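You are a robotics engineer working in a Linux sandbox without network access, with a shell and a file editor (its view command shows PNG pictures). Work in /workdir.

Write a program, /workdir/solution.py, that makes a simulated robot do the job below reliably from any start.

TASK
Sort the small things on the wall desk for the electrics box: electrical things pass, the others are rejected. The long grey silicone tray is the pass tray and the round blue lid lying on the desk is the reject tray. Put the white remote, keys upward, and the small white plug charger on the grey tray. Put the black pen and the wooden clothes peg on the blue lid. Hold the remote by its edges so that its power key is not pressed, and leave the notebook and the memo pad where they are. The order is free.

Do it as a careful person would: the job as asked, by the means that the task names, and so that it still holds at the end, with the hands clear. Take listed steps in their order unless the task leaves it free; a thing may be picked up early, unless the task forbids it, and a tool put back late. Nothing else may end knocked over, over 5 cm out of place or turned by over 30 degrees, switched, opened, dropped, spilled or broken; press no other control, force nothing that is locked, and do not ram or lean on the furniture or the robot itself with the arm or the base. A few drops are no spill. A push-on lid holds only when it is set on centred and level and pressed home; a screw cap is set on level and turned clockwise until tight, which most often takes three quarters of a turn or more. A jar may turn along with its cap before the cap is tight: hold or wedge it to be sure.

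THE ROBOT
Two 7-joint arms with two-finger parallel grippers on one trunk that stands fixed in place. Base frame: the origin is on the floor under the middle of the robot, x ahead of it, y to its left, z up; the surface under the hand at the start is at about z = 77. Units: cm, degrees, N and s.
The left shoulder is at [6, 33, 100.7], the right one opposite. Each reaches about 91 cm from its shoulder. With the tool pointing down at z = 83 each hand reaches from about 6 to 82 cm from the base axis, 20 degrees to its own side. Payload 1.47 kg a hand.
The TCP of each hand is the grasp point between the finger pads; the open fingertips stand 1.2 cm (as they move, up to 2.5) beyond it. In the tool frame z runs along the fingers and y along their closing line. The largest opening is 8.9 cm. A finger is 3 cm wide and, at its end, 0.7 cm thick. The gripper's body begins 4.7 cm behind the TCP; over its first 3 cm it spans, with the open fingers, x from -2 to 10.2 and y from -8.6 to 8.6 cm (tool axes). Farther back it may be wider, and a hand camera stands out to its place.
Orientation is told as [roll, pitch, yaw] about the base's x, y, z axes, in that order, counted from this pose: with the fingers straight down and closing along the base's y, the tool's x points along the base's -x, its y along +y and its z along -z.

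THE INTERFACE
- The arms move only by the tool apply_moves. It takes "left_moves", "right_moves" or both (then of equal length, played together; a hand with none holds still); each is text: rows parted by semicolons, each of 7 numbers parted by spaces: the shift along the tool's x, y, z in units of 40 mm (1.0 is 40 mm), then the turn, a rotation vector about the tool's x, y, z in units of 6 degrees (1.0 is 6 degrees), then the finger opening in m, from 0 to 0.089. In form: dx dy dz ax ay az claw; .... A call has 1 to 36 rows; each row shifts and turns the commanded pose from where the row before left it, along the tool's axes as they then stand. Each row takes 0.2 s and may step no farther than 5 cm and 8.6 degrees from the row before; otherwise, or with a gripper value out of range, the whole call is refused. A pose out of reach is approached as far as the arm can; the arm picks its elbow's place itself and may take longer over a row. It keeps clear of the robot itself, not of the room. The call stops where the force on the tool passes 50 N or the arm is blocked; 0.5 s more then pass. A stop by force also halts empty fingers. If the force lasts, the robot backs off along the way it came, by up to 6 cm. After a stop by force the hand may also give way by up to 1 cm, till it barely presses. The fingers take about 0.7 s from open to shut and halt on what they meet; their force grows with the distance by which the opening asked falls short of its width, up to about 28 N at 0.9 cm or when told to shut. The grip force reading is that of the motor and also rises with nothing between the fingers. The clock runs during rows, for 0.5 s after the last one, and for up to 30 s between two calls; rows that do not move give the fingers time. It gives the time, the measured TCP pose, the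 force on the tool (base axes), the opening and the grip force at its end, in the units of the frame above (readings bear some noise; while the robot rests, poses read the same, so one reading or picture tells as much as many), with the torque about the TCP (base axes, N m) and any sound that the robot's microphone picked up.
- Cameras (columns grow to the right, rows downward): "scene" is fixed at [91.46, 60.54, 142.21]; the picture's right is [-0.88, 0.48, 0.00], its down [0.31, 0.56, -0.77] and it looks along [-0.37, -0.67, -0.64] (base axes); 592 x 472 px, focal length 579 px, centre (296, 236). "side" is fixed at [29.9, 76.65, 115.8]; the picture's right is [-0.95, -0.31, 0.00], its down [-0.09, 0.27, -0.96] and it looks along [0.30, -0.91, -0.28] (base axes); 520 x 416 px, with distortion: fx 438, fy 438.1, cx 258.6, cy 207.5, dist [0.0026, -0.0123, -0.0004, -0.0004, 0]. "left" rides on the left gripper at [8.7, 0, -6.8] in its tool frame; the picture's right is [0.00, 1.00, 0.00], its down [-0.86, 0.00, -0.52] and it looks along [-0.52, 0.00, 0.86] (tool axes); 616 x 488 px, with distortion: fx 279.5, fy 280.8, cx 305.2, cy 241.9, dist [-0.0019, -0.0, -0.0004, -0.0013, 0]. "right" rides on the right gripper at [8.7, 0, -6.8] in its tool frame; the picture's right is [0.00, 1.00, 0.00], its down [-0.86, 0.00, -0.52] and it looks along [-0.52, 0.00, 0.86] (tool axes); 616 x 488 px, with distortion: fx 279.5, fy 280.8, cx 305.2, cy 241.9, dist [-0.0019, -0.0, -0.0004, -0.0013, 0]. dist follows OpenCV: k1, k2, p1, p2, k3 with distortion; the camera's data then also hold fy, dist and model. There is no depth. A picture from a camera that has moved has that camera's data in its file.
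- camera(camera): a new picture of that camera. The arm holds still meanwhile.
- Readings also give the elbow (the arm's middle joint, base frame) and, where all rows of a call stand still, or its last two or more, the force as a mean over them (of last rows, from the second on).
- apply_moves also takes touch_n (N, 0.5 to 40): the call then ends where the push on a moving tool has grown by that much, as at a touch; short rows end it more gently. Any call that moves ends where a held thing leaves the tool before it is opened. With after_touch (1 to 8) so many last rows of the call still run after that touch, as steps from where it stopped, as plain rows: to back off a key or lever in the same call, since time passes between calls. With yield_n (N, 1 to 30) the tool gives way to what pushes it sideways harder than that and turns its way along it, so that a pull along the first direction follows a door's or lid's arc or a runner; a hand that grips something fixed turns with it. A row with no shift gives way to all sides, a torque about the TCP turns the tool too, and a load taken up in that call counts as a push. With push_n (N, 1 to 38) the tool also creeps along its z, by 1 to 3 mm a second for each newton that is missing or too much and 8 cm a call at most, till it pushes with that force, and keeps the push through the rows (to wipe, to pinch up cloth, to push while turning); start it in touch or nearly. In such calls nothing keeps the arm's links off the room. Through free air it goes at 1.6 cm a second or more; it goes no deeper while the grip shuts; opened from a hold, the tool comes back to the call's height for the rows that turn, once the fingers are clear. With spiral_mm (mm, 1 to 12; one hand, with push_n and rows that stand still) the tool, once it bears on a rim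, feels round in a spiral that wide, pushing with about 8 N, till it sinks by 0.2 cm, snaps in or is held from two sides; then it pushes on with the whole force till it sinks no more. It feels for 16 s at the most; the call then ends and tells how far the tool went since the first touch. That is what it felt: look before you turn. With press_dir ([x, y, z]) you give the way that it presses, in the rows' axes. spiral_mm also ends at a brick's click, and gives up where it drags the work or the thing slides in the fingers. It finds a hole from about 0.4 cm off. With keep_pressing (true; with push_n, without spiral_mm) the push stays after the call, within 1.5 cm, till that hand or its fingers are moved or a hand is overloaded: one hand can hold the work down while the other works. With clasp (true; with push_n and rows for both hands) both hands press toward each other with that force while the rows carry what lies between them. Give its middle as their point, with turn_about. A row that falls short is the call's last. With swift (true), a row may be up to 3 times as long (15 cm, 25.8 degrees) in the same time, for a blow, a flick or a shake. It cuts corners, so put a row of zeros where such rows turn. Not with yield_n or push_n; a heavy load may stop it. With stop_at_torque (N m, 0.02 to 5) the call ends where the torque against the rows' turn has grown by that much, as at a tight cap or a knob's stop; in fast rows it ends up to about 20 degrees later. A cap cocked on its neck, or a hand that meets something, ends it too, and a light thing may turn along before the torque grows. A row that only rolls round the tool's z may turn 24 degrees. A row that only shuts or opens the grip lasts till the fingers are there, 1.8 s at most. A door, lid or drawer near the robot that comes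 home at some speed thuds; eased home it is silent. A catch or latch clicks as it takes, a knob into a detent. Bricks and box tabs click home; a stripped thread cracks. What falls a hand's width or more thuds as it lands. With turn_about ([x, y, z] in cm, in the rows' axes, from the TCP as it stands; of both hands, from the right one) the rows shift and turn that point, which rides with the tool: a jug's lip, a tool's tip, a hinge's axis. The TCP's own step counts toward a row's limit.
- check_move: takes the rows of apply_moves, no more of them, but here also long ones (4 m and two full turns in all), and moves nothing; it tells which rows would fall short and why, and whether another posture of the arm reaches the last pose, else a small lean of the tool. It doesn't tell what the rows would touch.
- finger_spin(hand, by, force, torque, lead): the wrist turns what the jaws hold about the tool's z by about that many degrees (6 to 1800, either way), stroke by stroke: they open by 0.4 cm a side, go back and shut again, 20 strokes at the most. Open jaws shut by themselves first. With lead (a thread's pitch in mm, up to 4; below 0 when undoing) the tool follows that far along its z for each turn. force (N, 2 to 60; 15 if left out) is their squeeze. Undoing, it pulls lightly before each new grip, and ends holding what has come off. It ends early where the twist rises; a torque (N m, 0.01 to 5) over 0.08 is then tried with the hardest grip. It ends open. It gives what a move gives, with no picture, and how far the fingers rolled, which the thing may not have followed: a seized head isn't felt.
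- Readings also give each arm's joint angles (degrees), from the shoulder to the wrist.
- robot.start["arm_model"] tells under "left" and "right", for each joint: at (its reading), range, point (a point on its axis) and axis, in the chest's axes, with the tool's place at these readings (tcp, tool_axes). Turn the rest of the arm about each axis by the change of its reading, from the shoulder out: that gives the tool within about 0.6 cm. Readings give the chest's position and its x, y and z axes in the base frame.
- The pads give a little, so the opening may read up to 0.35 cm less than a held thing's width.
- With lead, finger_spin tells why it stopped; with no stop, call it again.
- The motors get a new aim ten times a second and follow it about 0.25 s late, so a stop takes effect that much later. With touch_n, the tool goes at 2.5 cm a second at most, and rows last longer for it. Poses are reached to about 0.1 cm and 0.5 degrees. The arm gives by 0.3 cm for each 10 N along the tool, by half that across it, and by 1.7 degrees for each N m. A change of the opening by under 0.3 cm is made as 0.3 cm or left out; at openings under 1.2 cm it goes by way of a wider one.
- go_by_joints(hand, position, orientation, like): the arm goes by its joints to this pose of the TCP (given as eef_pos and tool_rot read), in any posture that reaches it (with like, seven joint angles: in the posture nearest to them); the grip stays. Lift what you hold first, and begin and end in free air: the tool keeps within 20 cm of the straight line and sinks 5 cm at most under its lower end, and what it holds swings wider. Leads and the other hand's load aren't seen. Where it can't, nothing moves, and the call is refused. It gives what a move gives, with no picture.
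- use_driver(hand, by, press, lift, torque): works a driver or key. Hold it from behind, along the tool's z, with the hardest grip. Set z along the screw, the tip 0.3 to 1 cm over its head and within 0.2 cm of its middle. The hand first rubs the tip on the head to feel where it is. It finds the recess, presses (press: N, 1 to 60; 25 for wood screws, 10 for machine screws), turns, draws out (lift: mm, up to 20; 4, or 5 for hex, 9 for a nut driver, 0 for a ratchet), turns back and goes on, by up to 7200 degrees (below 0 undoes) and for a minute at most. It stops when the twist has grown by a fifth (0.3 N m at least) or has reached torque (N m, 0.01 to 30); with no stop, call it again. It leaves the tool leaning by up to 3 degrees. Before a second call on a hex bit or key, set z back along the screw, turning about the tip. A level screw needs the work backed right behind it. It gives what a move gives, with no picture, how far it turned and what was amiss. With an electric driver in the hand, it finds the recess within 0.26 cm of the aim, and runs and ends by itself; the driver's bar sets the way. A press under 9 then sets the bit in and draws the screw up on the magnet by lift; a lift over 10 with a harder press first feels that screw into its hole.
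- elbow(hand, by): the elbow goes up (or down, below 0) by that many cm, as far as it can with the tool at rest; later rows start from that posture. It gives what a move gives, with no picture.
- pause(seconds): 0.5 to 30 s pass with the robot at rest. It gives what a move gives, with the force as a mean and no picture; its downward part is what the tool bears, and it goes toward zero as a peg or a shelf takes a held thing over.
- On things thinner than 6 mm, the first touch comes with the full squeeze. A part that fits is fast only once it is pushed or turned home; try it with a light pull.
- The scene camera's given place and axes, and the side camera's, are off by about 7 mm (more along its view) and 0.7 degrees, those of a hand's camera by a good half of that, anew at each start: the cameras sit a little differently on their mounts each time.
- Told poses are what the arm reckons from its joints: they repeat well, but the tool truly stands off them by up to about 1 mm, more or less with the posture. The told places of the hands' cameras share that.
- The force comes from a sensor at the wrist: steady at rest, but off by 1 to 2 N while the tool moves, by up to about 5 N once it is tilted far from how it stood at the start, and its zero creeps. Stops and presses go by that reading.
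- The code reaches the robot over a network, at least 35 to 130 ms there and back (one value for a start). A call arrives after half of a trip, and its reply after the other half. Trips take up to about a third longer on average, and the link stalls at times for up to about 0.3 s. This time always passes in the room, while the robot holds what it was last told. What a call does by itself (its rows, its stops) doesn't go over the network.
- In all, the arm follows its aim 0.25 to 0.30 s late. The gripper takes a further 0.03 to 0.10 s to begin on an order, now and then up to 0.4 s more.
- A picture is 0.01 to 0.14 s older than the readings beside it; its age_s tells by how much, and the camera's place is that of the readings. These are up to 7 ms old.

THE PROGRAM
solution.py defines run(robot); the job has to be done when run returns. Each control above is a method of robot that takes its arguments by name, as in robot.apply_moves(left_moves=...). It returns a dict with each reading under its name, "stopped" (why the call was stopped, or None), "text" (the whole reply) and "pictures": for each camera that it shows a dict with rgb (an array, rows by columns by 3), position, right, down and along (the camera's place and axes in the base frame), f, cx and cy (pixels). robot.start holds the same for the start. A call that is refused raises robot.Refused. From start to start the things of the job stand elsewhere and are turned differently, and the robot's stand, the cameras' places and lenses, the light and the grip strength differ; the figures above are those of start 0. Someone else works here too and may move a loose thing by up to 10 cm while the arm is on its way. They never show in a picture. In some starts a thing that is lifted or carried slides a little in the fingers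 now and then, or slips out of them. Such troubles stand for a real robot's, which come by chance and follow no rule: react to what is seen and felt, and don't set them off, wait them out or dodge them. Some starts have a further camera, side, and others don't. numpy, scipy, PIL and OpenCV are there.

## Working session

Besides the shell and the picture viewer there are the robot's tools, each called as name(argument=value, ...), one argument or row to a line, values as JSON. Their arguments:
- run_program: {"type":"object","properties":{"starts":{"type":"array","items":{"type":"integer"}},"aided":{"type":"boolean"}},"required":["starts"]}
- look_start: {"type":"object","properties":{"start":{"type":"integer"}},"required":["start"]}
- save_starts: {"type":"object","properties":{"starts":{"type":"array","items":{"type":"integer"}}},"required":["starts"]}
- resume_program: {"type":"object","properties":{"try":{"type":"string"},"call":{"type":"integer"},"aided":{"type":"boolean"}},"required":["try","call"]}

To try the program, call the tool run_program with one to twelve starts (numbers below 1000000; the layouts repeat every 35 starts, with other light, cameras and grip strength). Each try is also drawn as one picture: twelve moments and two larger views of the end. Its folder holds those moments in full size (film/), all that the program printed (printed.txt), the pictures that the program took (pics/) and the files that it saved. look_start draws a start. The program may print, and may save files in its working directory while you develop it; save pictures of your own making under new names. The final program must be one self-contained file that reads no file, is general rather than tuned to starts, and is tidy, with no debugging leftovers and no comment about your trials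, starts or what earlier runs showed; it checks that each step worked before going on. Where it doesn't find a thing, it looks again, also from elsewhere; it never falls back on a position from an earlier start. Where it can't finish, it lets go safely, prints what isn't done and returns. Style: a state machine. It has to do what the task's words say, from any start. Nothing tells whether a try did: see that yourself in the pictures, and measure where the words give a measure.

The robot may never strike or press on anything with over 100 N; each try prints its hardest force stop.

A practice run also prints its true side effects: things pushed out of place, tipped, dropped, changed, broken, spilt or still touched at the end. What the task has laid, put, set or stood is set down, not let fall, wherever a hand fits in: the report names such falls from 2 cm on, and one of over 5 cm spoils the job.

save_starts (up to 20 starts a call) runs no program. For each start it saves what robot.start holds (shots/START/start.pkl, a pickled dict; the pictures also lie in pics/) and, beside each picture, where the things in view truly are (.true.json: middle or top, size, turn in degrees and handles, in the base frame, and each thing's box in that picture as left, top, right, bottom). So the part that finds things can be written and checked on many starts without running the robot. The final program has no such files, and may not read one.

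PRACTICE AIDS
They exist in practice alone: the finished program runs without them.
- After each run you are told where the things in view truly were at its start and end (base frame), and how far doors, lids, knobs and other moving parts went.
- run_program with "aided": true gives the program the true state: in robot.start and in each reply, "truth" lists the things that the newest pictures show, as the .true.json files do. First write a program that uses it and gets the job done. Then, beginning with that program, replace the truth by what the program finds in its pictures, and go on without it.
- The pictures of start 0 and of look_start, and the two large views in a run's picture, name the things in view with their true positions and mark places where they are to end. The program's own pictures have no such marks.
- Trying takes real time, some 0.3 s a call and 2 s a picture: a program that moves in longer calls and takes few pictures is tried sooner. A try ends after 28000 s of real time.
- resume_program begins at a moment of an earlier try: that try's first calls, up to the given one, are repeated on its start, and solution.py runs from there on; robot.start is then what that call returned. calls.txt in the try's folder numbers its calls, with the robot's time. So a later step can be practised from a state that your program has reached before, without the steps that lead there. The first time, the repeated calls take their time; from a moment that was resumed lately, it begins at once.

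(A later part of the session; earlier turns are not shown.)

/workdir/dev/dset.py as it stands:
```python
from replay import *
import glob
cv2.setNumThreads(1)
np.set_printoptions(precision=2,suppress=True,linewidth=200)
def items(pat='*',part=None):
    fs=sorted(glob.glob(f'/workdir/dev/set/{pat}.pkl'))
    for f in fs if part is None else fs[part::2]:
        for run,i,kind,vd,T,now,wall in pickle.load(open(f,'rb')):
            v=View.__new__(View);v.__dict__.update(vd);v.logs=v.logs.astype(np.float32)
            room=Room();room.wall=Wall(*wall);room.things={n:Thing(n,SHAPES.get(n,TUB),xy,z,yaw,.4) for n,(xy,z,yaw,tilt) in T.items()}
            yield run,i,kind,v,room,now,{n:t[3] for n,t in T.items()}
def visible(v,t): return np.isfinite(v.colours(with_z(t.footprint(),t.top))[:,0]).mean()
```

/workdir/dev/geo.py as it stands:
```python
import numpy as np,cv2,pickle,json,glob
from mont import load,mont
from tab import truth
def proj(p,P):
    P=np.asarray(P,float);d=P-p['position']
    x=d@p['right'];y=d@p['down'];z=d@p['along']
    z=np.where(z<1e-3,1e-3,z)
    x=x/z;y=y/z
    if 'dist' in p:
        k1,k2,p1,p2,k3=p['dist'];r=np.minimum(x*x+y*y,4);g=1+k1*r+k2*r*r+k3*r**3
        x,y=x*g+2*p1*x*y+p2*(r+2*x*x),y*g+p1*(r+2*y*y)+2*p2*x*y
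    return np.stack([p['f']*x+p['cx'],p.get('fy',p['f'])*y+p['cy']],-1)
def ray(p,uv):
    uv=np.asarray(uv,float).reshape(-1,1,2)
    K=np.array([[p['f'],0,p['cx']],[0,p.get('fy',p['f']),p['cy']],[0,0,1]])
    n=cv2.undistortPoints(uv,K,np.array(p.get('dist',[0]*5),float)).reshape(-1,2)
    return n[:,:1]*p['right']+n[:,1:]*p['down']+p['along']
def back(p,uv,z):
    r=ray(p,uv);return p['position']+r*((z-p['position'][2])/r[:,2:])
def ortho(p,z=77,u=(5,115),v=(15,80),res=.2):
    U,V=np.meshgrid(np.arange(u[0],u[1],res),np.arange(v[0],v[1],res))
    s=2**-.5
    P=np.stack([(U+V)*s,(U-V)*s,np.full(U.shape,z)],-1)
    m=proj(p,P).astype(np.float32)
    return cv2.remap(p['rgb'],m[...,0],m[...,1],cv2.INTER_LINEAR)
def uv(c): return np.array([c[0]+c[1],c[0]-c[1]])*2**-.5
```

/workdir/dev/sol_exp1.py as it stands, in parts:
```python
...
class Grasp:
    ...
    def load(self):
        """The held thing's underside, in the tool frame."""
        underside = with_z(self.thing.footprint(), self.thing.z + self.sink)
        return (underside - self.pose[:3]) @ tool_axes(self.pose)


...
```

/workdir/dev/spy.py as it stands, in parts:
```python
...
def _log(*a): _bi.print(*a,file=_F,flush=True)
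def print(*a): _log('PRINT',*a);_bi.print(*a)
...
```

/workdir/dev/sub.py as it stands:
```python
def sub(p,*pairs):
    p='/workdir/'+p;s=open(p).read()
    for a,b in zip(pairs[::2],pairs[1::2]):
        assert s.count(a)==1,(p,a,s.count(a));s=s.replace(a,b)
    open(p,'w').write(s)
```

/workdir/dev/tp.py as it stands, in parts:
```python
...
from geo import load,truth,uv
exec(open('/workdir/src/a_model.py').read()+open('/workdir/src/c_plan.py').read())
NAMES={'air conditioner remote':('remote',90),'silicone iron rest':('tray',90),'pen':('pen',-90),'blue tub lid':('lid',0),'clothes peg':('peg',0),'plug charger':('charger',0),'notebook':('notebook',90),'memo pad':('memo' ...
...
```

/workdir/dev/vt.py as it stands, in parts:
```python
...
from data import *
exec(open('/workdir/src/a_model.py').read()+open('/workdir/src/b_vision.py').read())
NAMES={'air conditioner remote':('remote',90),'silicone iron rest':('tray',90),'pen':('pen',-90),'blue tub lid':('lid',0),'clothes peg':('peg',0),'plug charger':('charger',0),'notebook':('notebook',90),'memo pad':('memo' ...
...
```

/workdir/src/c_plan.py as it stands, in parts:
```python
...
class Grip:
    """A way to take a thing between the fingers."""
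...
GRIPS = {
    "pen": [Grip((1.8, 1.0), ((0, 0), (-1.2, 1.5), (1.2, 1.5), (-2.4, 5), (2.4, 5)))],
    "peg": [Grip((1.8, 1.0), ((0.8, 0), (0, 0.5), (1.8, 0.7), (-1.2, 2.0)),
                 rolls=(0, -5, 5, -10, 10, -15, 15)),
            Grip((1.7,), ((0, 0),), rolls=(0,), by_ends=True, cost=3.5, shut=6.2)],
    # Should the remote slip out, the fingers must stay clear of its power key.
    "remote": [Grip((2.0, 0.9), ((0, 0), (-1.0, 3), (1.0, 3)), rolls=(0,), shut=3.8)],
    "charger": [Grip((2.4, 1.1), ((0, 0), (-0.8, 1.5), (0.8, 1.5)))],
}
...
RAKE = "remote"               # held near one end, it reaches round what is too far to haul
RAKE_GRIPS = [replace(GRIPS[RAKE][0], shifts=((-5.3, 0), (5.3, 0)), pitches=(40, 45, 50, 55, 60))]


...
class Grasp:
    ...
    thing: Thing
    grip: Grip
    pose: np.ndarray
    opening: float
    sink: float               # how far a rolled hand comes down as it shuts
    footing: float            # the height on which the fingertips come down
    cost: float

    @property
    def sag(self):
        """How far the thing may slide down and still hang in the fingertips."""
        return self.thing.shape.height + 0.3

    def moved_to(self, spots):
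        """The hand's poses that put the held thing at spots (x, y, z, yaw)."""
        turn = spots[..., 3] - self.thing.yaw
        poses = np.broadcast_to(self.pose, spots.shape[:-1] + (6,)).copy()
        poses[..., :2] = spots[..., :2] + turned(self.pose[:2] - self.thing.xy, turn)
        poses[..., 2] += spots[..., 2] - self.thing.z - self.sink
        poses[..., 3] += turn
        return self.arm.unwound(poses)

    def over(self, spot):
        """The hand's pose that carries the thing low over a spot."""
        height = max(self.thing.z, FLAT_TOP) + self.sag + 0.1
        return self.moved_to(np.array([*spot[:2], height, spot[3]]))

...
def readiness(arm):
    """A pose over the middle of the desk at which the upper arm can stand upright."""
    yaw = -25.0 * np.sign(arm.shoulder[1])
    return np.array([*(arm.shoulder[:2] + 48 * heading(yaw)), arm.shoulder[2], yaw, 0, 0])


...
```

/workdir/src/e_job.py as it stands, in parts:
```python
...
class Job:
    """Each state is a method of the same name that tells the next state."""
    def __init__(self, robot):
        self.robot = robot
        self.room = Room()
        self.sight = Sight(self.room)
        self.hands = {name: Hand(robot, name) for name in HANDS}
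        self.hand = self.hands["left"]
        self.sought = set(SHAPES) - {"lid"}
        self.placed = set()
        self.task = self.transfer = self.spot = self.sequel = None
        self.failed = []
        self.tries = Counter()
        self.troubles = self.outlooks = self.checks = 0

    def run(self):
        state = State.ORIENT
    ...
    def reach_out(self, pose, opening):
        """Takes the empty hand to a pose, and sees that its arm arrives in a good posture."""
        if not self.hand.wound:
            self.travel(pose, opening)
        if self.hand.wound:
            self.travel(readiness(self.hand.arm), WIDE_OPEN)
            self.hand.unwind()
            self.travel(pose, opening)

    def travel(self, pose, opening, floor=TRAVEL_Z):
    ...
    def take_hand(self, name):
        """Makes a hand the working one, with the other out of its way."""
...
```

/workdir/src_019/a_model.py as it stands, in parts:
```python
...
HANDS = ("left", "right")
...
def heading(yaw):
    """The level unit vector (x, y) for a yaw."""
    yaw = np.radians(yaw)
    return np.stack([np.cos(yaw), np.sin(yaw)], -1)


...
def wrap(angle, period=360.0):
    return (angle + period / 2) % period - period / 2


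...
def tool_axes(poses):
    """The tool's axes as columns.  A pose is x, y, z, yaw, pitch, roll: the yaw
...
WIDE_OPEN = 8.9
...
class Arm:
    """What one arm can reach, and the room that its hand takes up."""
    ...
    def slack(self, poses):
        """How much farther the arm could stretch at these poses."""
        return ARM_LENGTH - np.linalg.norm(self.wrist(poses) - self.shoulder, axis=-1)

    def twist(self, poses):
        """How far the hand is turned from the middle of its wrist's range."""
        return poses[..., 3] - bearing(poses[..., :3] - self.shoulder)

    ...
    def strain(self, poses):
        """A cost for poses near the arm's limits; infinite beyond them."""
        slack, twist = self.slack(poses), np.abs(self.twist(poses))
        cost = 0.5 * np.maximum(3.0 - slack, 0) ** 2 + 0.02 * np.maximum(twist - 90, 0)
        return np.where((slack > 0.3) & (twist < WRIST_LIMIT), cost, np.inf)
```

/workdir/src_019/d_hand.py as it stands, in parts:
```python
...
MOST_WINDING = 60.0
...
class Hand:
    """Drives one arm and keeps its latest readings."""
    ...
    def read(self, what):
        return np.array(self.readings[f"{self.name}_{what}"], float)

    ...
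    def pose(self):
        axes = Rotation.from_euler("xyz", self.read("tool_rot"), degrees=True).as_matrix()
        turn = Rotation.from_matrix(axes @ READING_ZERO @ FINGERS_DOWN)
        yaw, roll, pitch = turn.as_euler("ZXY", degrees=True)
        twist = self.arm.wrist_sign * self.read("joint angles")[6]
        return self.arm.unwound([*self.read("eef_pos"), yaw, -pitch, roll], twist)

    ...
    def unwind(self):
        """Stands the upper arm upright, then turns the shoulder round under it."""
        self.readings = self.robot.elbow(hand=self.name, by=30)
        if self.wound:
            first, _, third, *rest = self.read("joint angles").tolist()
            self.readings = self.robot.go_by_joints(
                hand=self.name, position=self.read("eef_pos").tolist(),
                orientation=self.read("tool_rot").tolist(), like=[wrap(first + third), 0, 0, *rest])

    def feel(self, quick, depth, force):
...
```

```bash
cd /workdir/dev; cat > fk.py <<'E'
from sim import *
from scipy.optimize import least_squares
S=load(0)
def fk(h,q,pts=np.zeros((1,3))):
    m=S['arm_model'][h];Rm=np.eye(3);t=np.zeros(3)
    for a,p,ax,v in zip(m['at'],np.array(m['point']),np.array(m['axis']),q):
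        r=Rotation.from_rotvec(ax*np.radians(v-a)).as_matrix();t=t+Rm@(p-r@p);Rm=Rm@r
    return Rm@m['tcp']+t+S['chest position'],Rm@np.array(m['tool_axes']).T
def ik(h,P,like):
    def f(q):
        p,A=fk(h,q);return np.r_[p-P[:3],Rotation.from_matrix(A.T@tool_axes(P)).as_rotvec()*40,.002*(q-like)]
    r=least_squares(f,np.array(like,float),bounds=np.array(S['arm_model'][h]['range']).T);return r.x,np.abs(r.fun[:6]).max()
if __name__=='__main__':
  for h in HANDS:
    arm=Arm(h,S);Rr=readiness(arm)
    for pitch,out,dz in((0,0,0),(20,0,0),(35,0,0),(45,0,0),(50,0,0),(35,5,0),(45,5,0),(55,5,0),(55,10,0)):
        P=Rr+[*(out*heading(Rr[3])),dz,0,pitch,0];a,e=ik(h,P,[25,0,0,120,0,70-1.3*pitch,0]);b,e2=ik(h,P,[25,0,0,120,-165,-(70-1.3*pitch),165])
        W=np.array([fk(h,q)[0] for q in np.linspace(b,a,20)])-P[:3]
        print(h,pitch,out,'slack %.0f'%arm.slack(P),a.round(),b.round(),round(e2,1),'swing %.1f'%np.linalg.norm(W,axis=1).max(),W[10].round())
E
python fk.py
```

```text
left 0 0 slack 17 [ 25.   1.  -0. 110.  -0.  70.   0.] [  32.   34.  -13.   64. -172.  -83.  175.] 0.0 swing 32.6 [ 20. -16.  21.]
left 20 0 slack 26 [ 25. -13.  -0. 131.   0.  42.  -0.] [  40.   13.  -18.   93. -174.  -55.  175.] 0.0 swing 22.6 [ 10. -13.  16.]
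left 35 0 slack 33 [ 25. -19.  -0. 145.   0.  20.  -0.] [ -68.   -7.   85.  111. -162.  -35.  163.] 0.0 swing 14.6 [  4. -10.   9.]
left 45 0 slack 37 [ 25. -21.  -0. 153.   0.   3.  -0.] [  17.   -7.    7.  121. -175.  -21.  175.] 0.0 swing 12.2 [ -2. -11.   5.]
left 50 0 slack 39 [ 25. -20.  -0. 156.   0.  -6.  -0.] [  19.  -11.    3.  127. -168.  -14.  167.] 0.0 swing 10.8 [ -3. -10.   3.]
left 35 5 slack 29 [ 25.  -9.  -0. 136.   0.  19.  -0.] [  38.   10.  -15.   99. -174.  -37.  175.] 0.0 swing 16.2 [  3. -12.  10.]
left 45 5 slack 32 [ 25. -10.  -0. 143.   0.   2.  -0.] [  50.    2.  -27.  111. -175.  -22.  175.] 0.0 swing 12.5 [ -2. -11.   6.]
left 55 5 slack 35 [ 25.  -8.  -0. 150.  -0. -16.   0.] [  32.   -4.   -8.  122. -172.   -7.  171.] 0.0 swing 11.8 [ -6. -10.   0.]
left 55 10 slack 31 [ 25.   1.  -0. 140.  -0. -15.   0.] [  20.    5.    3.  111. -167.   -9.  165.] 0.0 swing 11.2 [ -5. -10.   1.]
right 0 0 slack 17 [ 25.   1.   0. 110.  -0.  70.   0.] [  32.   34.  -13.   64. -172.  -83.  175.] 0.0 swing 32.6 [20. 16. 21.]
right 20 0 slack 26 [ 25. -13.   0. 131.  -0.  42.   0.] [  40.   13.  -18.   93. -174.  -55.  175.] 0.0 swing 22.6 [10. 13. 16.]
right 35 0 slack 33 [ 25. -19.   0. 145.  -0.  20.   0.] [ -68.   -8.   85.  111. -161.  -36.  162.] 0.0 swing 14.7 [ 5. 10. 10.]
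right 45 0 slack 37 [ 25. -21.   0. 153.   0.   3.  -0.] [  17.   -7.    7.  121. -175.  -21.  175.] 0.0 swing 12.2 [-2. 11.  5.]
right 50 0 slack 39 [ 25. -20.   0. 156.   0.  -6.  -0.] [  19.  -11.    3.  127. -168.  -14.  166.] 0.0 swing 10.8 [-3. 10.  3.]
right 35 5 slack 29 [ 25.  -9.   0. 136.  -0.  19.   0.] [  38.   10.  -15.   99. -174.  -37.  175.] 0.0 swing 16.2 [ 3. 12. 10.]
right 45 5 slack 32 [ 25. -10.   0. 143.  -0.   2.   0.] [  49.    2.  -26.  111. -175.  -22.  175.] 0.0 swing 12.5 [-2. 11.  6.]
right 55 5 slack 35 [ 25.  -8.   0. 150.   0. -16.  -0.] [  32.   -4.   -8.  122. -172.   -7.  171.] 0.0 swing 11.8 [-6. 10.  0.]
right 55 10 slack 31 [ 25.   1.   0. 140.   0. -15.  -0.] [  20.    5.    3.  111. -167.   -8.  165.] 0.0 swing 11.2 [-5. 10.  1.]
```

```bash
cd /workdir/dev; cat > c1.py <<'E'
from fk import *
import pickle
E=[];r=R();r.start=S;H={h:Hand(r,h) for h in HANDS};near=[]
for d in sorted(glob.glob('/workdir/runs/*'))[8:]:
    try: L=pickle.load(open(d+'/log.pkl','rb'))
    except Exception: continue
    for n,k,rep in L:
        for h in HANDS:
            if n=='apply_moves' and h+'_moves' in k:
                H[h].readings=rep;q=H[h].read('joint angles');tw=H[h].arm.twist(H[h].pose);s=H[h].arm.wrist_sign
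                E.append([abs(wrap(tw-s*x)) for x in(q[6],q[6]+q[4],q[6]+q[4]*np.cos(np.radians(q[5])))]+[abs(tw)]);near.append((H[h].arm.slack(H[h].pose),q[3],q[4],q[5]))
E=np.array(E);print(len(E),np.percentile(E[:,:3],[50,99,99.9,100],axis=0).round());print('twisted',np.percentile(E[E[:,3]>120,:3],[50,99,100],axis=0).round())
N=np.array(near)
for lo in range(20,60,4):
    m=(N[:,0]>=lo)&(N[:,0]<lo+4)
    if m.any(): print(lo,m.sum(),'q4 max',N[m,1].max(),'|q5|>90',(np.abs(N[m,2])>90).sum(),'q6 min',N[m,3].min())
E
python c1.py
```

```text
4442 [[  9.   6.   3.]
 [117.  52.  62.]
 [168.  97. 170.]
 [170. 100. 179.]]
twisted [[17.  9.  3.]
 [33. 22. 13.]
 [33. 22. 14.]]
20 174 q4 max 124.5 |q5|>90 0 q6 min -29.9
24 114 q4 max 134.2 |q5|>90 5 q6 min -30.7
28 274 q4 max 142.7 |q5|>90 1 q6 min -24.3
32 50 q4 max 150.3 |q5|>90 0 q6 min -11.8
36 21 q4 max 155.9 |q5|>90 2 q6 min -46.2
40 8 q4 max 163.7 |q5|>90 0 q6 min -37.6
44 8 q4 max 170.7 |q5|>90 3 q6 min -65.6
48 7 q4 max 177.6 |q5|>90 2 q6 min -65.9
52 2 q4 max 178.5 |q5|>90 1 q6 min -55.4
```

```bash
cd /workdir/dev; cat > c2.py <<'E'
from sub import sub
sub('src/d_hand.py',
'''        twist = self.arm.wrist_sign * self.read("joint angles")[6]
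''','''        twist = self.arm.wrist_sign * self.read("joint angles")[[4, 6]].sum()
''',
'''    @property
    def wound(self):
        """Whether the upper arm is twisted, which leads to a joint's end or a low elbow."""
        return abs(self.read("joint angles")[2]) > MOST_WINDING
''','''    @property
    def flipped(self):
        """Whether the wrist has turned over, which shortens the arm's reach."""
        turn, bend = self.read("joint angles")[4:6]
        return abs(turn) > 100 and bend < 45

    @property
    def wound(self):
        """Whether the wrist or the upper arm is twisted so that a joint's end is near."""
        return self.flipped or abs(self.read("joint angles")[2]) > MOST_WINDING
''',
'''        """Stands the upper arm upright, then turns the shoulder round under it."""
''','''        """Stands the upper arm upright, then turns the shoulder and the wrist back."""
''',
'''            first, _, third, *rest = self.read("joint angles").tolist()
            self.readings = self.robot.go_by_joints(
                hand=self.name, position=self.read("eef_pos").tolist(),
                orientation=self.read("tool_rot").tolist(), like=[wrap(first + third), 0, 0, *rest])
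''','''            first, _, third, fourth, _, sixth, _ = self.read("joint angles").tolist()
            self.readings = self.robot.go_by_joints(
                hand=self.name, position=self.read("eef_pos").tolist(),
                orientation=self.read("tool_rot").tolist(),
                like=[wrap(first + third), 0, 0, fourth, 0, abs(sixth), 0])
''')
sub('src/e_job.py','''        if not self.hand.wound:
            self.travel(pose, opening)
        if self.hand.wound:
            self.travel(readiness(self.hand.arm), WIDE_OPEN)
            self.hand.unwind()
''','''        hand = self.hand
        if not hand.wound:
            self.travel(pose, opening)
        if hand.wound:
            # A wrist turns back with little swing when the hand points along the forearm.
            tilt = np.array([*-6 * heading(self.room.wall.yaw), 0, 0, 40, 0]) * hand.flipped
            self.travel(readiness(hand.arm) + tilt, WIDE_OPEN)
            hand.unwind()
''')
sub('src/a_model.py','''        cost = 0.5 * np.maximum(3.0 - slack, 0) ** 2 + 0.02 * np.maximum(twist - 90, 0)
''','''        cost = (0.5 * np.maximum(3.0 - slack, 0) ** 2 + 0.04 * np.maximum(slack - 36, 0) ** 2
                + 0.02 * np.maximum(twist - 90, 0))
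''')
sub('src/c_plan.py','''    "remote": [Grip((2.0, 0.9), ((0, 0), (-1.0, 3), (1.0, 3)), rolls=(0,), shut=3.8)],
''','''    "remote": [Grip((2.0, 0.9), ((0, 0), (-1.0, 3), (1.0, 3)), rolls=(0,), shut=3.8),
               Grip((2.0, 0.9), ((-5.3, 9), (5.3, 9)), rolls=(0,), shut=3.8,
                    pitches=(40, 45, 50, 55, 60))],
''',
'''RAKE_GRIPS = [replace(GRIPS[RAKE][0], shifts=((-5.3, 0), (5.3, 0)), pitches=(40, 45, 50, 55, 60))]
''','''RAKE_GRIPS = GRIPS[RAKE][1:]
''')
E
python c2.py; cat > flip.py <<'E'

# dev only: both wrists are turned over before the first grasp
_choose=Job.choose
def _flip(s):
    if not hasattr(s,'did'):
        s.did=1
        for k,name in enumerate(HANDS):
            s.take_hand(name);h=s.hand
            s.travel(readiness(h.arm)+np.array([*-6*heading(s.room.wall.yaw),0,0,45,0]),WIDE_OPEN)
            sg=1 if int(h.read('joint angles')[0]*10)%2 else -1
            h.readings=s.robot.go_by_joints(hand=name,position=h.read('eef_pos').tolist(),orientation=h.read('tool_rot').tolist(),like=[25,0,0,120,160*sg,-25,-160*sg])
            _log('  FLIPPED',name,h.flipped)
    return _choose(s)
Job.choose=_flip
E
cd ..; sh build.sh; cat dev/flip.py >> solution.py
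```

```text
built
```

run_program(
  starts=[41,78,79],
  aided=true,
)

```text
start 41: the program ran to its end; ended at 245 s after 101 calls; force stops 0; side effects: none; picture: runs/023_start41/film.png
truly, at the start (base frame, cm): air conditioner remote middle [56.6, 26.6, 79.1], turned -45.0 degrees; silicone iron rest middle [43.3, 5.2, 77.6], turned 45.0 degrees; pen middle [63.9, 26.3, 78.7], turned -55.0 degrees; blue tub lid middle [69.9, 5.5, 77.5], turned -45.0 degrees; clothes peg middle [58.4, -15.5, 77.5], turned -66.0 degrees; plug charger middle [91.1, 37.6, 78.2], turned 125.0 degrees; peg jaw middle [59.3, -15.7, 77.5], turned to -0.0 degrees (shut 0.0, open 15.0); power key middle [56.2, 26.3, 80.2], slid to -0.0 (shut 0.0, open 0.2); memo pad middle [56.6, 14.6, 78.6], turned -69.0 degrees; notebook middle [60.2, 22.9, 77.6], turned -51.0 degrees; right desk drawer middle [55.6, 17.1, 68.0], slid to 0.0 (shut 0.0, open 28.0)
truly, at the end (base frame, cm): air conditioner remote middle [41.2, 7.4, 78.5], turned -135.0 degrees; silicone iron rest middle [43.3, 5.2, 77.6], turned 45.0 degrees; pen middle [69.5, 5.4, 78.4], turned -80.0 degrees; blue tub lid middle [69.9, 5.5, 77.5], turned -45.0 degrees; clothes peg middle [69.7, 8.8, 78.4], turned 10.0 degrees; plug charger middle [49.1, -2.0, 78.8], turned -136.0 degrees; power key middle [40.8, 7.7, 79.6], slid to -0.0 (shut 0.0, open 0.2); memo pad middle [56.6, 14.6, 78.6], turned -69.0 degrees; notebook middle [60.2, 22.9, 77.6], turned -51.0 degrees; peg jaw middle [70.1, 9.6, 78.4], turned to -0.0 degrees (shut 0.0, open 15.0); right desk drawer middle [55.6, 17.1, 68.0], slid to 0.0 (shut 0.0, open 28.0)
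truly, parts that move: peg jaw turns from 0 (shut) to 15 (open) degrees: -0 at the start, -0 to -0 on the way, -0 at the end; power key slides from 0 (shut) to 2 (open) mm: -0 at the start, -0 to -0 on the way, -0 at the end; right desk drawer slides from 0 (shut) to 280 (open) mm: 0 at the start, 0 to 0 on the way, 0 at the end; left desk drawer slides from 0 (shut) to 280 (open) mm: 0 at the start, 0 to 0 on the way, 0 at the end

start 78: the program ran to its end; ended at 220 s after 95 calls; force stops 0; side effects: none; picture: runs/023_start78/film.png
truly, at the start (base frame, cm): air conditioner remote middle [57.3, 11.3, 79.1], turned -45.0 degrees; silicone iron rest middle [44.1, -10.1, 77.6], turned 45.0 degrees; pen middle [64.6, 11.0, 78.7], turned -55.0 degrees; blue tub lid middle [70.6, -9.8, 77.5], turned -45.0 degrees; clothes peg middle [59.8, -30.1, 77.5], turned -73.0 degrees; plug charger middle [86.5, 27.6, 78.2], turned -88.0 degrees; power key middle [56.9, 11.0, 80.2], slid to -0.0 (shut 0.0, open 0.2); notebook middle [61.0, 7.6, 77.6], turned -51.0 degrees; memo pad middle [57.3, -0.7, 78.6], turned -69.0 degrees; peg jaw middle [60.6, -30.3, 77.5], turned to -0.0 degrees (shut 0.0, open 15.0)
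truly, at the end (base frame, cm): air conditioner remote middle [42.1, -8.0, 78.5], turned -134.0 degrees; silicone iron rest middle [44.1, -10.1, 77.6], turned 45.0 degrees; pen middle [70.1, -10.3, 78.4], turned -61.0 degrees; blue tub lid middle [70.7, -9.8, 77.5], turned -45.0 degrees; clothes peg middle [68.9, -6.6, 78.4], turned -149.0 degrees; plug charger middle [50.3, -17.0, 78.8], turned -134.0 degrees; power key middle [41.7, -7.6, 79.6], slid to -0.0 (shut 0.0, open 0.2); memo pad middle [57.3, -0.7, 78.6], turned -69.0 degrees; notebook middle [61.0, 7.6, 77.6], turned -51.0 degrees; peg jaw middle [68.9, -7.4, 78.4], turned to -0.0 degrees (shut 0.0, open 15.0); right desk drawer middle [62.7, 2.9, 68.0], slid to 0.0 (shut 0.0, open 28.0)
truly, parts that move: power key slides from 0 (shut) to 2 (open) mm: -0 at the start, -0 to -0 on the way, -0 at the end; peg jaw turns from 0 (shut) to 15 (open) degrees: -0 at the start, -0 to -0 on the way, -0 at the end; right desk drawer slides from 0 (shut) to 280 (open) mm: 0 at the start, 0 to 0 on the way, 0 at the end; left desk drawer slides from 0 (shut) to 280 (open) mm: 0 at the start, 0 to 0 on the way, 0 at the end

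start 79: the program ran to its end; ended at 229 s after 97 calls; force stops 0; side effects: none; picture: runs/023_start79/film.png
truly, at the start (base frame, cm): air conditioner remote middle [58.1, 17.6, 79.1], turned -45.0 degrees; silicone iron rest middle [44.9, -3.9, 77.6], turned 45.0 degrees; pen middle [65.5, 17.3, 78.7], turned -55.0 degrees; blue tub lid middle [71.4, -3.5, 77.5], turned -45.0 degrees; clothes peg middle [58.4, -23.8, 77.5], turned 97.0 degrees; plug charger middle [76.1, 34.9, 78.2], turned 2.0 degrees; peg jaw middle [57.6, -23.4, 77.5], turned to -0.0 degrees (shut 0.0, open 15.0); memo pad middle [58.1, 5.5, 78.6], turned -69.0 degrees; power key middle [57.8, 17.2, 80.2], slid to -0.0 (shut 0.0, open 0.2); notebook middle [61.8, 13.9, 77.6], turned -51.0 degrees; right desk drawer middle [62.7, 10.0, 68.0], slid to 0.0 (shut 0.0, open 28.0)
truly, at the end (base frame, cm): air conditioner remote middle [42.8, -1.5, 78.5], turned -135.0 degrees; silicone iron rest middle [44.9, -3.9, 77.6], turned 45.0 degrees; pen middle [71.1, -3.4, 78.4], turned -120.0 degrees; blue tub lid middle [71.4, -3.6, 77.5], turned -45.0 degrees; clothes peg middle [70.0, -6.3, 78.4], turned 150.0 degrees; plug charger middle [52.1, -9.7, 78.8], turned 46.0 degrees; power key middle [42.5, -1.1, 79.6], slid to -0.0 (shut 0.0, open 0.2); memo pad middle [58.1, 5.5, 78.6], turned -69.0 degrees; notebook middle [61.8, 13.9, 77.6], turned -51.0 degrees; peg jaw middle [69.2, -6.7, 78.4], turned to -0.0 degrees (shut 0.0, open 15.0); right desk drawer middle [62.7, 10.0, 68.0], slid to 0.0 (shut 0.0, open 28.0)
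truly, parts that move: peg jaw turns from 0 (shut) to 15 (open) degrees: -0 at the start, -0 to -0 on the way, -0 at the end; power key slides from 0 (shut) to 2 (open) mm: -0 at the start, -0 to -0 on the way, -0 at the end; right desk drawer slides from 0 (shut) to 280 (open) mm: 0 at the start, 0 to 0 on the way, 0 at the end; left desk drawer slides from 0 (shut) to 280 (open) mm: 0 at the start, 0 to 0 on the way, 0 at the end
Trouble in GRASP: the peg is not where it was
```

```bash
cd /workdir; ls; grep -E "FLIPPED|go_by_joints" runs/023*/dbg.txt | head -20; wc -l src/*.py
```

```text
build.sh
dev
pics
runs
shots
solution.py
src
src_019
start0
runs/023_start41/dbg.txt:   . 13 39.6 left go_by_joints [45.2, 17.0, 100.77] [0.2, 45.4, 155.0] F [-0.4, -0.2, 0.0] gap 8.87 q [64, -24, -27, 137, 136, -25, -136] e [5, 41, 129] 
runs/023_start41/dbg.txt:  FLIPPED left True
runs/023_start41/dbg.txt:   . 16 50.0 right go_by_joints [45.15, -8.48, 100.7] [0.0, 45.4, -155.0] F [0.2, -0.4, 0.0] gap 8.87 q [-36, -25, 51, 131, -125, -28, 133] e [1, -24, 129] 
runs/023_start41/dbg.txt:  FLIPPED right True
runs/023_start41/dbg.txt:   . 20 62.2 left go_by_joints [45.26, 16.97, 100.71] [0.4, 39.8, 155.4] F [0.1, -0.1, 0.0] gap 8.87 q [22, -33, 0, 158, 8, 16, -9] e [-5, 37, 128] 
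runs/023_start41/dbg.txt:   . 39 108.4 right go_by_joints [45.18, -8.48, 100.75] [-0.5, 39.9, -155.4] F [0.3, -0.2, -0.1] gap 8.87 q [36, -24, -5, 151, -22, 14, 25] e [0, -38, 130] 
runs/023_start78/dbg.txt:   . 9 26.7 left go_by_joints [45.25, 16.95, 100.65] [0.5, 45.3, 155.4] F [0.3, 0.0, -0.7] gap 8.88 q [14, -18, 0, 133, -158, -22, 152] e [2, 34, 130] 
runs/023_start78/dbg.txt:  FLIPPED left True
runs/023_start78/dbg.txt:   . 12 36.8 right go_by_joints [45.34, -8.48, 100.62] [-0.1, 44.7, -155.2] F [0.1, 0.5, 0.1] gap 8.88 q [-38, -25, 53, 130, -126, -28, 135] e [1, -24, 129] 
runs/023_start78/dbg.txt:  FLIPPED right True
runs/023_start78/dbg.txt:   . 15 44.1 right go_by_joints [45.25, -8.4, 100.66] [-0.1, 40.5, -155.2] F [0.2, 0.2, 0.2] gap 8.88 q [38, -24, -8, 151, -28, 14, 30] e [1, -38, 130] 
runs/023_start78/dbg.txt:   . 49 120.4 left go_by_joints [45.31, 16.99, 100.68] [-0.1, 40.1, 155.3] F [0.2, -0.1, -0.3] gap 8.88 q [21, -33, 1, 158, 7, 15, -8] e [-5, 37, 128] 
runs/023_start79/dbg.txt:   . 7 24.7 left go_by_joints [45.23, 17.14, 100.61] [0.5, 45.4, 155.4] F [0.9, 2.7, -0.1] gap 8.89 q [16, -19, -1, 133, -159, -22, 153] e [2, 34, 130] 
runs/023_start79/dbg.txt:  FLIPPED left True
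runs/023_start79/dbg.txt:   . 10 35.3 right go_by_joints [45.44, -8.54, 100.61] [0.2, 45.2, -155.0] F [0.0, 0.3, -0.8] gap 8.89 q [-37, -25, 52, 131, -126, -28, 134] e [1, -24, 129] 
runs/023_start79/dbg.txt:  FLIPPED right True
runs/023_start79/dbg.txt:   . 14 47.8 left go_by_joints [45.3, 16.92, 100.64] [-0.2, 39.6, 154.7] F [1.3, 2.4, 0.2] gap 8.89 q [22, -33, 1, 158, 7, 16, -9] e [-5, 37, 128] 
runs/023_start79/dbg.txt:   . 33 92.6 right go_by_joints [45.32, -8.39, 100.68] [0.4, 40.1, -154.8] F [-0.2, -0.1, -0.6] gap 8.89 q [36, -24, -5, 151, -24, 14, 27] e [1, -37, 130] 
runs/023_start79/dbg.txt:   . 43 118.6 right go_by_joints [49.49, -12.66, 100.64] [-0.1, 0.1, -155.4] F [0.2, -0.2, -0.5] gap 8.85 q [48, 1, -23, 110, 0, 70, 0] e [11, -30, 130] 
runs/023_start79/dbg.txt:   . 77 187.0 left go_by_joints [49.56, 12.8, 100.66] [-0.4, -0.3, 155.0] F [-0.4, -0.1, 0.3] gap 8.89 q [22, 1, 3, 109, 0, 70, 0] e [11, 31, 130] 
  338 src/a_model.py
  392 src/b_vision.py
  338 src/c_plan.py
  122 src/d_hand.py
  375 src/e_job.py
 1565 total
```

```bash
cd /workdir; cat src/e_job.py
```

```text
# ---------------------------------------------------------------- the state machine

MOST_TRIES = 8                # approaches to one thing
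MOST_TROUBLES = 16
MOST_BUMPS = 2
MOST_CHECKS = 3
MOST_STROKES = 4              # of the rake, before it is put back
SURVEY_ROUNDS = 3
LOST = 40.0                   # the error of a thing that may be anywhere
TRAVEL_Z = DESK_Z + 10.0
STATIONS = ((-4, 25), (30, 24), (12, 30), (-20, 20), (52, 24))    # left of the lid, from the wall


class State(Enum):
    ORIENT = auto()           # find the lid and the wall
    SURVEY = auto()           # look for the things whose place isn't known
    CHOOSE = auto()           # plan the next thing's grasp and spot
    APPROACH = auto()         # hover over it and look again
    GRASP = auto()
    HAUL = auto()             # slide a far thing within reach
    RAKE = auto()             # sweep a still farther one closer
    CARRY = auto()
    PLACE = auto()
    RECOVER = auto()          # let go safely and draw back
    CHECK = auto()            # see that everything lies where it should
    REPORT = auto()
    END = auto()


def displaced(thing, other):
    """How far a thing's ends lie from those of another sighting of it."""
    turn = np.radians(abs(wrap(thing.yaw - other.yaw, 180)))
    return np.linalg.norm(thing.xy - other.xy) + turn * min(thing.shape.length / 2, 2.0)


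def apart(pose, other):
    """Whether a hand's camera has a new view from a pose, after the other."""
    return np.linalg.norm(pose[:3] - other[:3]) > 12 or abs(wrap(pose[3] - other[3])) > 50


class Job:
    """Each state is a method of the same name that tells the next state."""

    def __init__(self, robot):
        self.robot = robot
        self.room = Room()
        self.sight = Sight(self.room)
        self.hands = {name: Hand(robot, name) for name in HANDS}
        self.hand = self.hands["left"]
        self.sought = set(SHAPES) - {"lid"}
        self.placed = set()
        self.task = self.transfer = self.spot = self.sequel = None
        self.failed = []
        self.tries = Counter()
        self.troubles = self.outlooks = self.checks = 0

    def run(self):
        state = State.ORIENT
        while state is not State.END:
            try:
                state = getattr(self, state.name.lower())()
            except (Trouble, self.robot.Refused) as trouble:
                print(f"Trouble in {state.name}: {trouble}")
                self.troubles += 1
                state = State.RECOVER if self.troubles <= MOST_TROUBLES + 2 else State.REPORT

    # ------------------------------------------------------------ states

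    def orient(self):
        start = self.robot.start
        fixed = [View(picture) for name, picture in start["pictures"].items() if name not in HANDS]
        views = [(hand.name, hand.view(start)) for hand in self.hands.values()]
        turns = list(itertools.product(self.hands.values(), (0, -35, 35)))
        while not self.sight.orient([view for _, view in views] + fixed):
            if not turns:
                return State.REPORT
            hand, turn = turns.pop(0)
            outward = 5 * np.sign(hand.arm.shoulder[1])
            pose = readiness(hand.arm) + [-3, outward, 3, turn, 55, 0]
            hand.follow(trace(hand.pose, [pose, pose], 3.0))
            views.append((hand.name, hand.view()))
        for camera, view in views:
            self.sight.take_bearings(camera, view)
        return State.SURVEY

    def survey(self):
        visited = []
        for _ in range(SURVEY_ROUNDS):
            for xy, distance in self.targets():
                if not self.sought and self.outlooks >= 2:
                    return State.CHOOSE
                if self.go_to_lookout(xy, distance, visited):
                    self.outlooks += 1
                    self.look()
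            self.sought -= {"memo", "notebook"}
            for name in self.sought & set(self.room.things):
                self.room.things[name] = replace(self.room.things[name], error=LOST)
        return State.CHOOSE

    def choose(self):
        self.placed = {name for name in self.placed if self.lies_right(name)}
        for name in GOALS:
            if name not in self.placed and self.tries[name] < MOST_TRIES and self.plan(name):
                return State.APPROACH
        return State.CHECK

    def approach(self):
        grasp, name = self.transfer, self.transfer.thing.name
        self.tries[self.task] += 1
        self.take_hand(grasp.arm.name)
        self.reach_out(backed(grasp.pose, HOVER), grasp.opening)
        self.sought.add(name)
        if name not in self.look():
            self.failed.append(grasp)
            return State.SURVEY
        if (self.plan(self.task) and self.transfer.arm is grasp.arm
                and self.hand.is_at(backed(self.transfer.pose, HOVER), 2.5, 16)):
            return State.GRASP
        return State.CHOOSE

    def grasp(self):
        grasp, hand, name = self.transfer, self.hand, self.transfer.thing.name
        above = (grasp.thing.top + 0.7 - grasp.footing) / -tool_axes(grasp.pose)[2, 2]
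        hand.opening = grasp.opening
        hand.go([backed(grasp.pose, HOVER), backed(grasp.pose, min(above, HOVER))], 1.5)
        if name not in self.look([name]) or displaced(self.room.things[name], grasp.thing) > 0.9:
            raise Trouble(f"the {name} is not where it was")
        touched = hand.feel(shifted(grasp.pose, 0.7 * UP), grasp.footing - DESK_Z + 1.6, 2.5)
        felt, planned = (carried(finger_points(grasp.opening), pose)[:, 2].min() - grasp.footing
                         for pose in (hand.pose, grasp.pose))
        if not touched or felt > 0.45:
            raise Trouble(f"the fingers did not come down beside the {name}")
        level = hand.pose[2] + planned - grasp.sink + 0.03
        hand.follow(np.array([[*grasp.pose[:2], level, *grasp.pose[3:]]]))
        hand.set_fingers(grasp.grip.shut, gripping=True)
        if hand.holds and self.sequel is State.HAUL:
            return State.HAUL
        width = grasp.grip.width(grasp.thing.shape)
        if not hand.holds or not 0.55 * width < hand.gap < width + 0.7:
            raise Trouble(f"the fingers did not close on the {name}")
        return self.sequel

    def haul(self):
        way = self.spot[:2] - self.transfer.thing.xy
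        self.hand.go([shifted(self.hand.pose, [*way, 0.1])], 0.7)
        self.let_go(2.5)
        self.look()
        return State.SURVEY

    def rake(self):
        grasp, hand, room, name = self.transfer, self.hand, self.room, self.task
        for _ in range(MOST_STROKES):
            thing = room.things[name]
            spot, way, cost = best_stroke(room, grasp, thing)
            if name in self.sought or np.isinf(cost) or grasps(room, hand.arm, thing, GRIPS[name]):
                break
            self.bring_over(spot)
            if displaced(room.things[name], thing) < 0.9:
                room.things[name] = replace(thing, xy=thing.xy + 0.9 * way[:2], error=3.0)
                self.sought.add(name)
                hand.feel(shifted(grasp.moved_to(spot), 0.2 * UP), 0.2, 4.0)
                hand.go([shifted(hand.pose, 0.1 * UP), shifted(hand.pose, way + 0.1 * UP),
                         shifted(grasp.over(spot), 0.7 * way)], 0.7)
                self.look()
        return State.CARRY

    def carry(self):
        grasp, hand = self.transfer, self.hand
        for _ in range(3):
            self.bring_over(self.spot)
            spots, costs = tray_spots(self.room, grasp.thing)
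            change = np.abs(wrap(spots[:, 3] - self.spot[3])) / 20
            self.spot, _ = best_spot(self.room, grasp, spots, costs + change)
            if self.spot is None:
                raise Trouble(f"there is no room for the {grasp.thing.name}")
            if hand.is_at(grasp.over(self.spot), 2.0, 12):
                return State.PLACE
        raise Trouble(f"the {GOALS[grasp.thing.name]} does not stay in its place")

    def place(self):
        grasp, hand, name = self.transfer, self.hand, self.transfer.thing.name
        pose = grasp.moved_to(self.spot)
        hand.go([shifted(pose, (hand.pose[2] - pose[2]) * UP)], 1.0)
        touched = hand.feel(shifted(pose, 1.2 * UP), 3.4, 4.0)
        self.make_sure_of_hold()
        if not touched:
            raise Trouble(f"nothing bears the {name}")
        self.placed.add(name)
        self.let_go(1.0)
        self.look()
        return State.SURVEY

    def recover(self):
        grasp, hand = self.transfer, self.hand
        if grasp:
            self.failed.append(grasp)
            self.sought.add(grasp.thing.name)
        if hand.holds:
            hand.set_fingers(hand.opening, gripping=True)
        if hand.holds:
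            hand.feel(hand.pose, grasp.thing_at(hand.pose, 0).z - DESK_Z + 1.5, 4.0)
            self.room.fallen.add(grasp.thing.name)
            self.let_go(1.5)
        elif hand.gripping:
            hand.follow(between(hand.pose, shifted(hand.pose, 2 * UP), 1.0))
            self.room.fallen.add(grasp.thing.name)
            self.let_go(2.5)
        else:
            self.draw_back()
        self.transfer = None
        bumps = sum(hand.bumps for hand in self.hands.values())
        if self.troubles > MOST_TROUBLES or bumps >= MOST_BUMPS or not self.room.wall:
            return State.REPORT
        self.look()
        return State.SURVEY

    def check(self):
        self.checks += 1
        self.sought |= set(GOALS) | set(GOALS.values())
        self.survey()
        self.placed = {name for name in self.placed if self.lies_right(name)}
        if self.placed == set(GOALS) or self.checks >= MOST_CHECKS:
            return State.REPORT
        return State.CHOOSE

    def report(self):
        for name, tray in GOALS.items():
            if name in self.sought:
                print(f"Not done: the {name} could not be found.")
            elif not self.lies_right(name):
                print(f"Not done: the {name} is not on the {tray}.")
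        return State.END

    # ------------------------------------------------------------ steps

    def look(self, names=SHAPES):
        """Updates the room from the working hand's camera, and tells what it shows."""
        view = self.hand.view()
        if self.hand.holds:
            load = self.transfer.thing_at(self.hand.pose, 0.0)
            view.hide(corners(load))
            names = [name for name in names if name != load.name]
        seen = self.sight.study(self.hand.name, view, names, self.sought)
        self.sought -= seen
        return seen

    def bring_over(self, spot):
        """Lifts the held thing, carries it over a spot and looks."""
        hand, pose = self.hand, self.transfer.over(spot)
        if hand.pose[2] < pose[2] - 0.5:
            hand.go([shifted(hand.pose, (pose[2] - hand.pose[2]) * UP)], 1.0)
        self.make_sure_of_hold()
        self.travel(pose, hand.opening, pose[2])
        self.make_sure_of_hold()
        self.look()

    def let_go(self, error):
        """Opens the fingers and draws back; the thing is then sought where they left it."""
        grasp, hand = self.transfer, self.hand
        thing = grasp.thing_at(hand.pose, error)
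        support = float(self.room.support(thing.name, thing.xy))
        self.room.things[thing.name] = replace(thing, z=support)
        self.sought.add(thing.name)
        self.transfer = None
        hand.set_fingers(grasp.opening, gripping=False, rise=grasp.sink + 0.05)
        self.draw_back()

    def draw_back(self):
        pose = self.hand.pose
        back = min(HOVER, (TRAVEL_Z - pose[2]) / -tool_axes(pose)[2, 2])
        if back > 0.5:
            self.hand.follow(trace(pose, [backed(pose, back)] * 2, 1.5))

    def targets(self):
        """Points of the desk to look at, and from how far: first where sought things were."""
        for name in SHAPES:
            if name in self.sought and name in self.room.things:
                yield self.room.things[name].xy, 34.0 if name in SUPPORTS else 26.0
        wall, lid = self.room.wall, self.room.things["lid"]
        for left, depth in STATIONS:
            yield lid.xy + turned(np.array([wall.distance(lid.xy) - depth, left]), wall.yaw), 36.0

    def lies_right(self, name):
        if not {name, GOALS[name]} <= set(self.room.things):
            return False
        tray = self.room.things[GOALS[name]]
        return tray.distance(self.room.things[name].footprint()).max() + tray.shape.rim < 0.8

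    def make_sure_of_hold(self):
        if not self.hand.holds:
            raise Trouble(f"the {self.transfer.thing.name} slipped out")

    def plan(self, name):
        """Plans the next grasp for a thing's sake, and its spot.  Tells whether there is one."""
        self.task, self.transfer, self.spot = name, None, None
        if not {name, GOALS[name]} & self.sought:
            for self.sequel, candidates, spots in self.means(self.room.things[name]):
                self.transfer, self.spot = best_transfer(self.room, candidates, *spots)
                if self.transfer:
                    return True
        return False

    def means(self, thing):
        """Ways to move a thing, the most direct first: each a state, grasps and spots."""
        room, hands = self.room, self.hands.values()
        yield State.CARRY, self.options(hands, thing, GRIPS[thing.name]), tray_spots(room, thing)
        if thing.name in HAULS:
            for hand in hands:
                yield (State.HAUL, self.options([hand], thing, HAULS[thing.name]),
                       desk_spots(room, thing, hand.arm))
            if RAKE not in self.sought:
                rakes = [replace(grasp, cost=grasp.cost + best_stroke(room, grasp, thing)[2])
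                         for grasp in self.options(hands, room.things[RAKE], RAKE_GRIPS)]
                yield State.RAKE, rakes, tray_spots(room, room.things[RAKE])

    def options(self, hands, thing, grips):
        """The hands' grasps; those at hand are cheaper, and those like a failed one dearer."""
        for hand in hands:
            here = hand.pose
            failed = np.reshape([other.pose for other in self.failed if other.arm is hand.arm
                                 and other.thing.name == thing.name], (-1, 6))
            for grasp in grasps(self.room, hand.arm, thing, grips):
                away = np.any(np.abs(here - grasp.pose) > [2 * HOVER] * 3 + [13] * 3)
                failures = np.all(np.abs(failed - grasp.pose) < [1.5] * 3 + [13] * 3, 1).sum()
                yield replace(grasp, cost=grasp.cost + 1.5 * away + 3 * failures)

    def reach_out(self, pose, opening):
        """Takes the empty hand to a pose, and sees that its arm arrives in a good posture."""
        hand = self.hand
        if not hand.wound:
            self.travel(pose, opening)
        if hand.wound:
            # A wrist turns back with little swing when the hand points along the forearm.
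            tilt = np.array([*-6 * heading(self.room.wall.yaw), 0, 0, 40, 0]) * hand.flipped
            self.travel(readiness(hand.arm) + tilt, WIDE_OPEN)
            hand.unwind()
            self.travel(pose, opening)

    def travel(self, pose, opening, floor=TRAVEL_Z):
        hand = self.hand
        grasp = self.transfer if hand.holds else None
        stops = route(self.room, hand.arm, hand.pose, pose, max(opening, hand.gap), floor, grasp)
        if stops is None:
            raise Trouble(f"there is no free way for the {hand.name} hand")
        hand.opening = opening
        hand.go(stops, 1.5 if grasp else 3.0)

    def take_hand(self, name):
        """Makes a hand the working one, with the other out of its way."""
        for hand in self.hands.values():
            pose = parking(self.room, hand.arm)
            if hand.name != name and not hand.is_at(pose, 6.0, 20):
                self.hand = hand
                self.travel(pose, WIDE_OPEN)
        self.hand = self.hands[name]

    def go_to_lookout(self, xy, distance, visited):
        """Takes a camera to a new place from which it sees a point.  Tells whether it has."""
        options = [(cost + 3.0 * (hand is not self.hand), hand, pose)
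                   for hand in self.hands.values()
                   for pose, cost in lookouts(self.room, hand.arm, xy, distance)
                   if all(apart(pose, other) for other in visited)]
        for _, hand, pose in sorted(options, key=lambda option: option[0])[:4]:
            if route(self.room, hand.arm, hand.pose, pose, WIDE_OPEN, TRAVEL_Z):
                visited.append(pose)
                self.take_hand(hand.name)
                self.reach_out(pose, WIDE_OPEN)
                return True
        return False


def run(robot):
    Job(robot).run()
```

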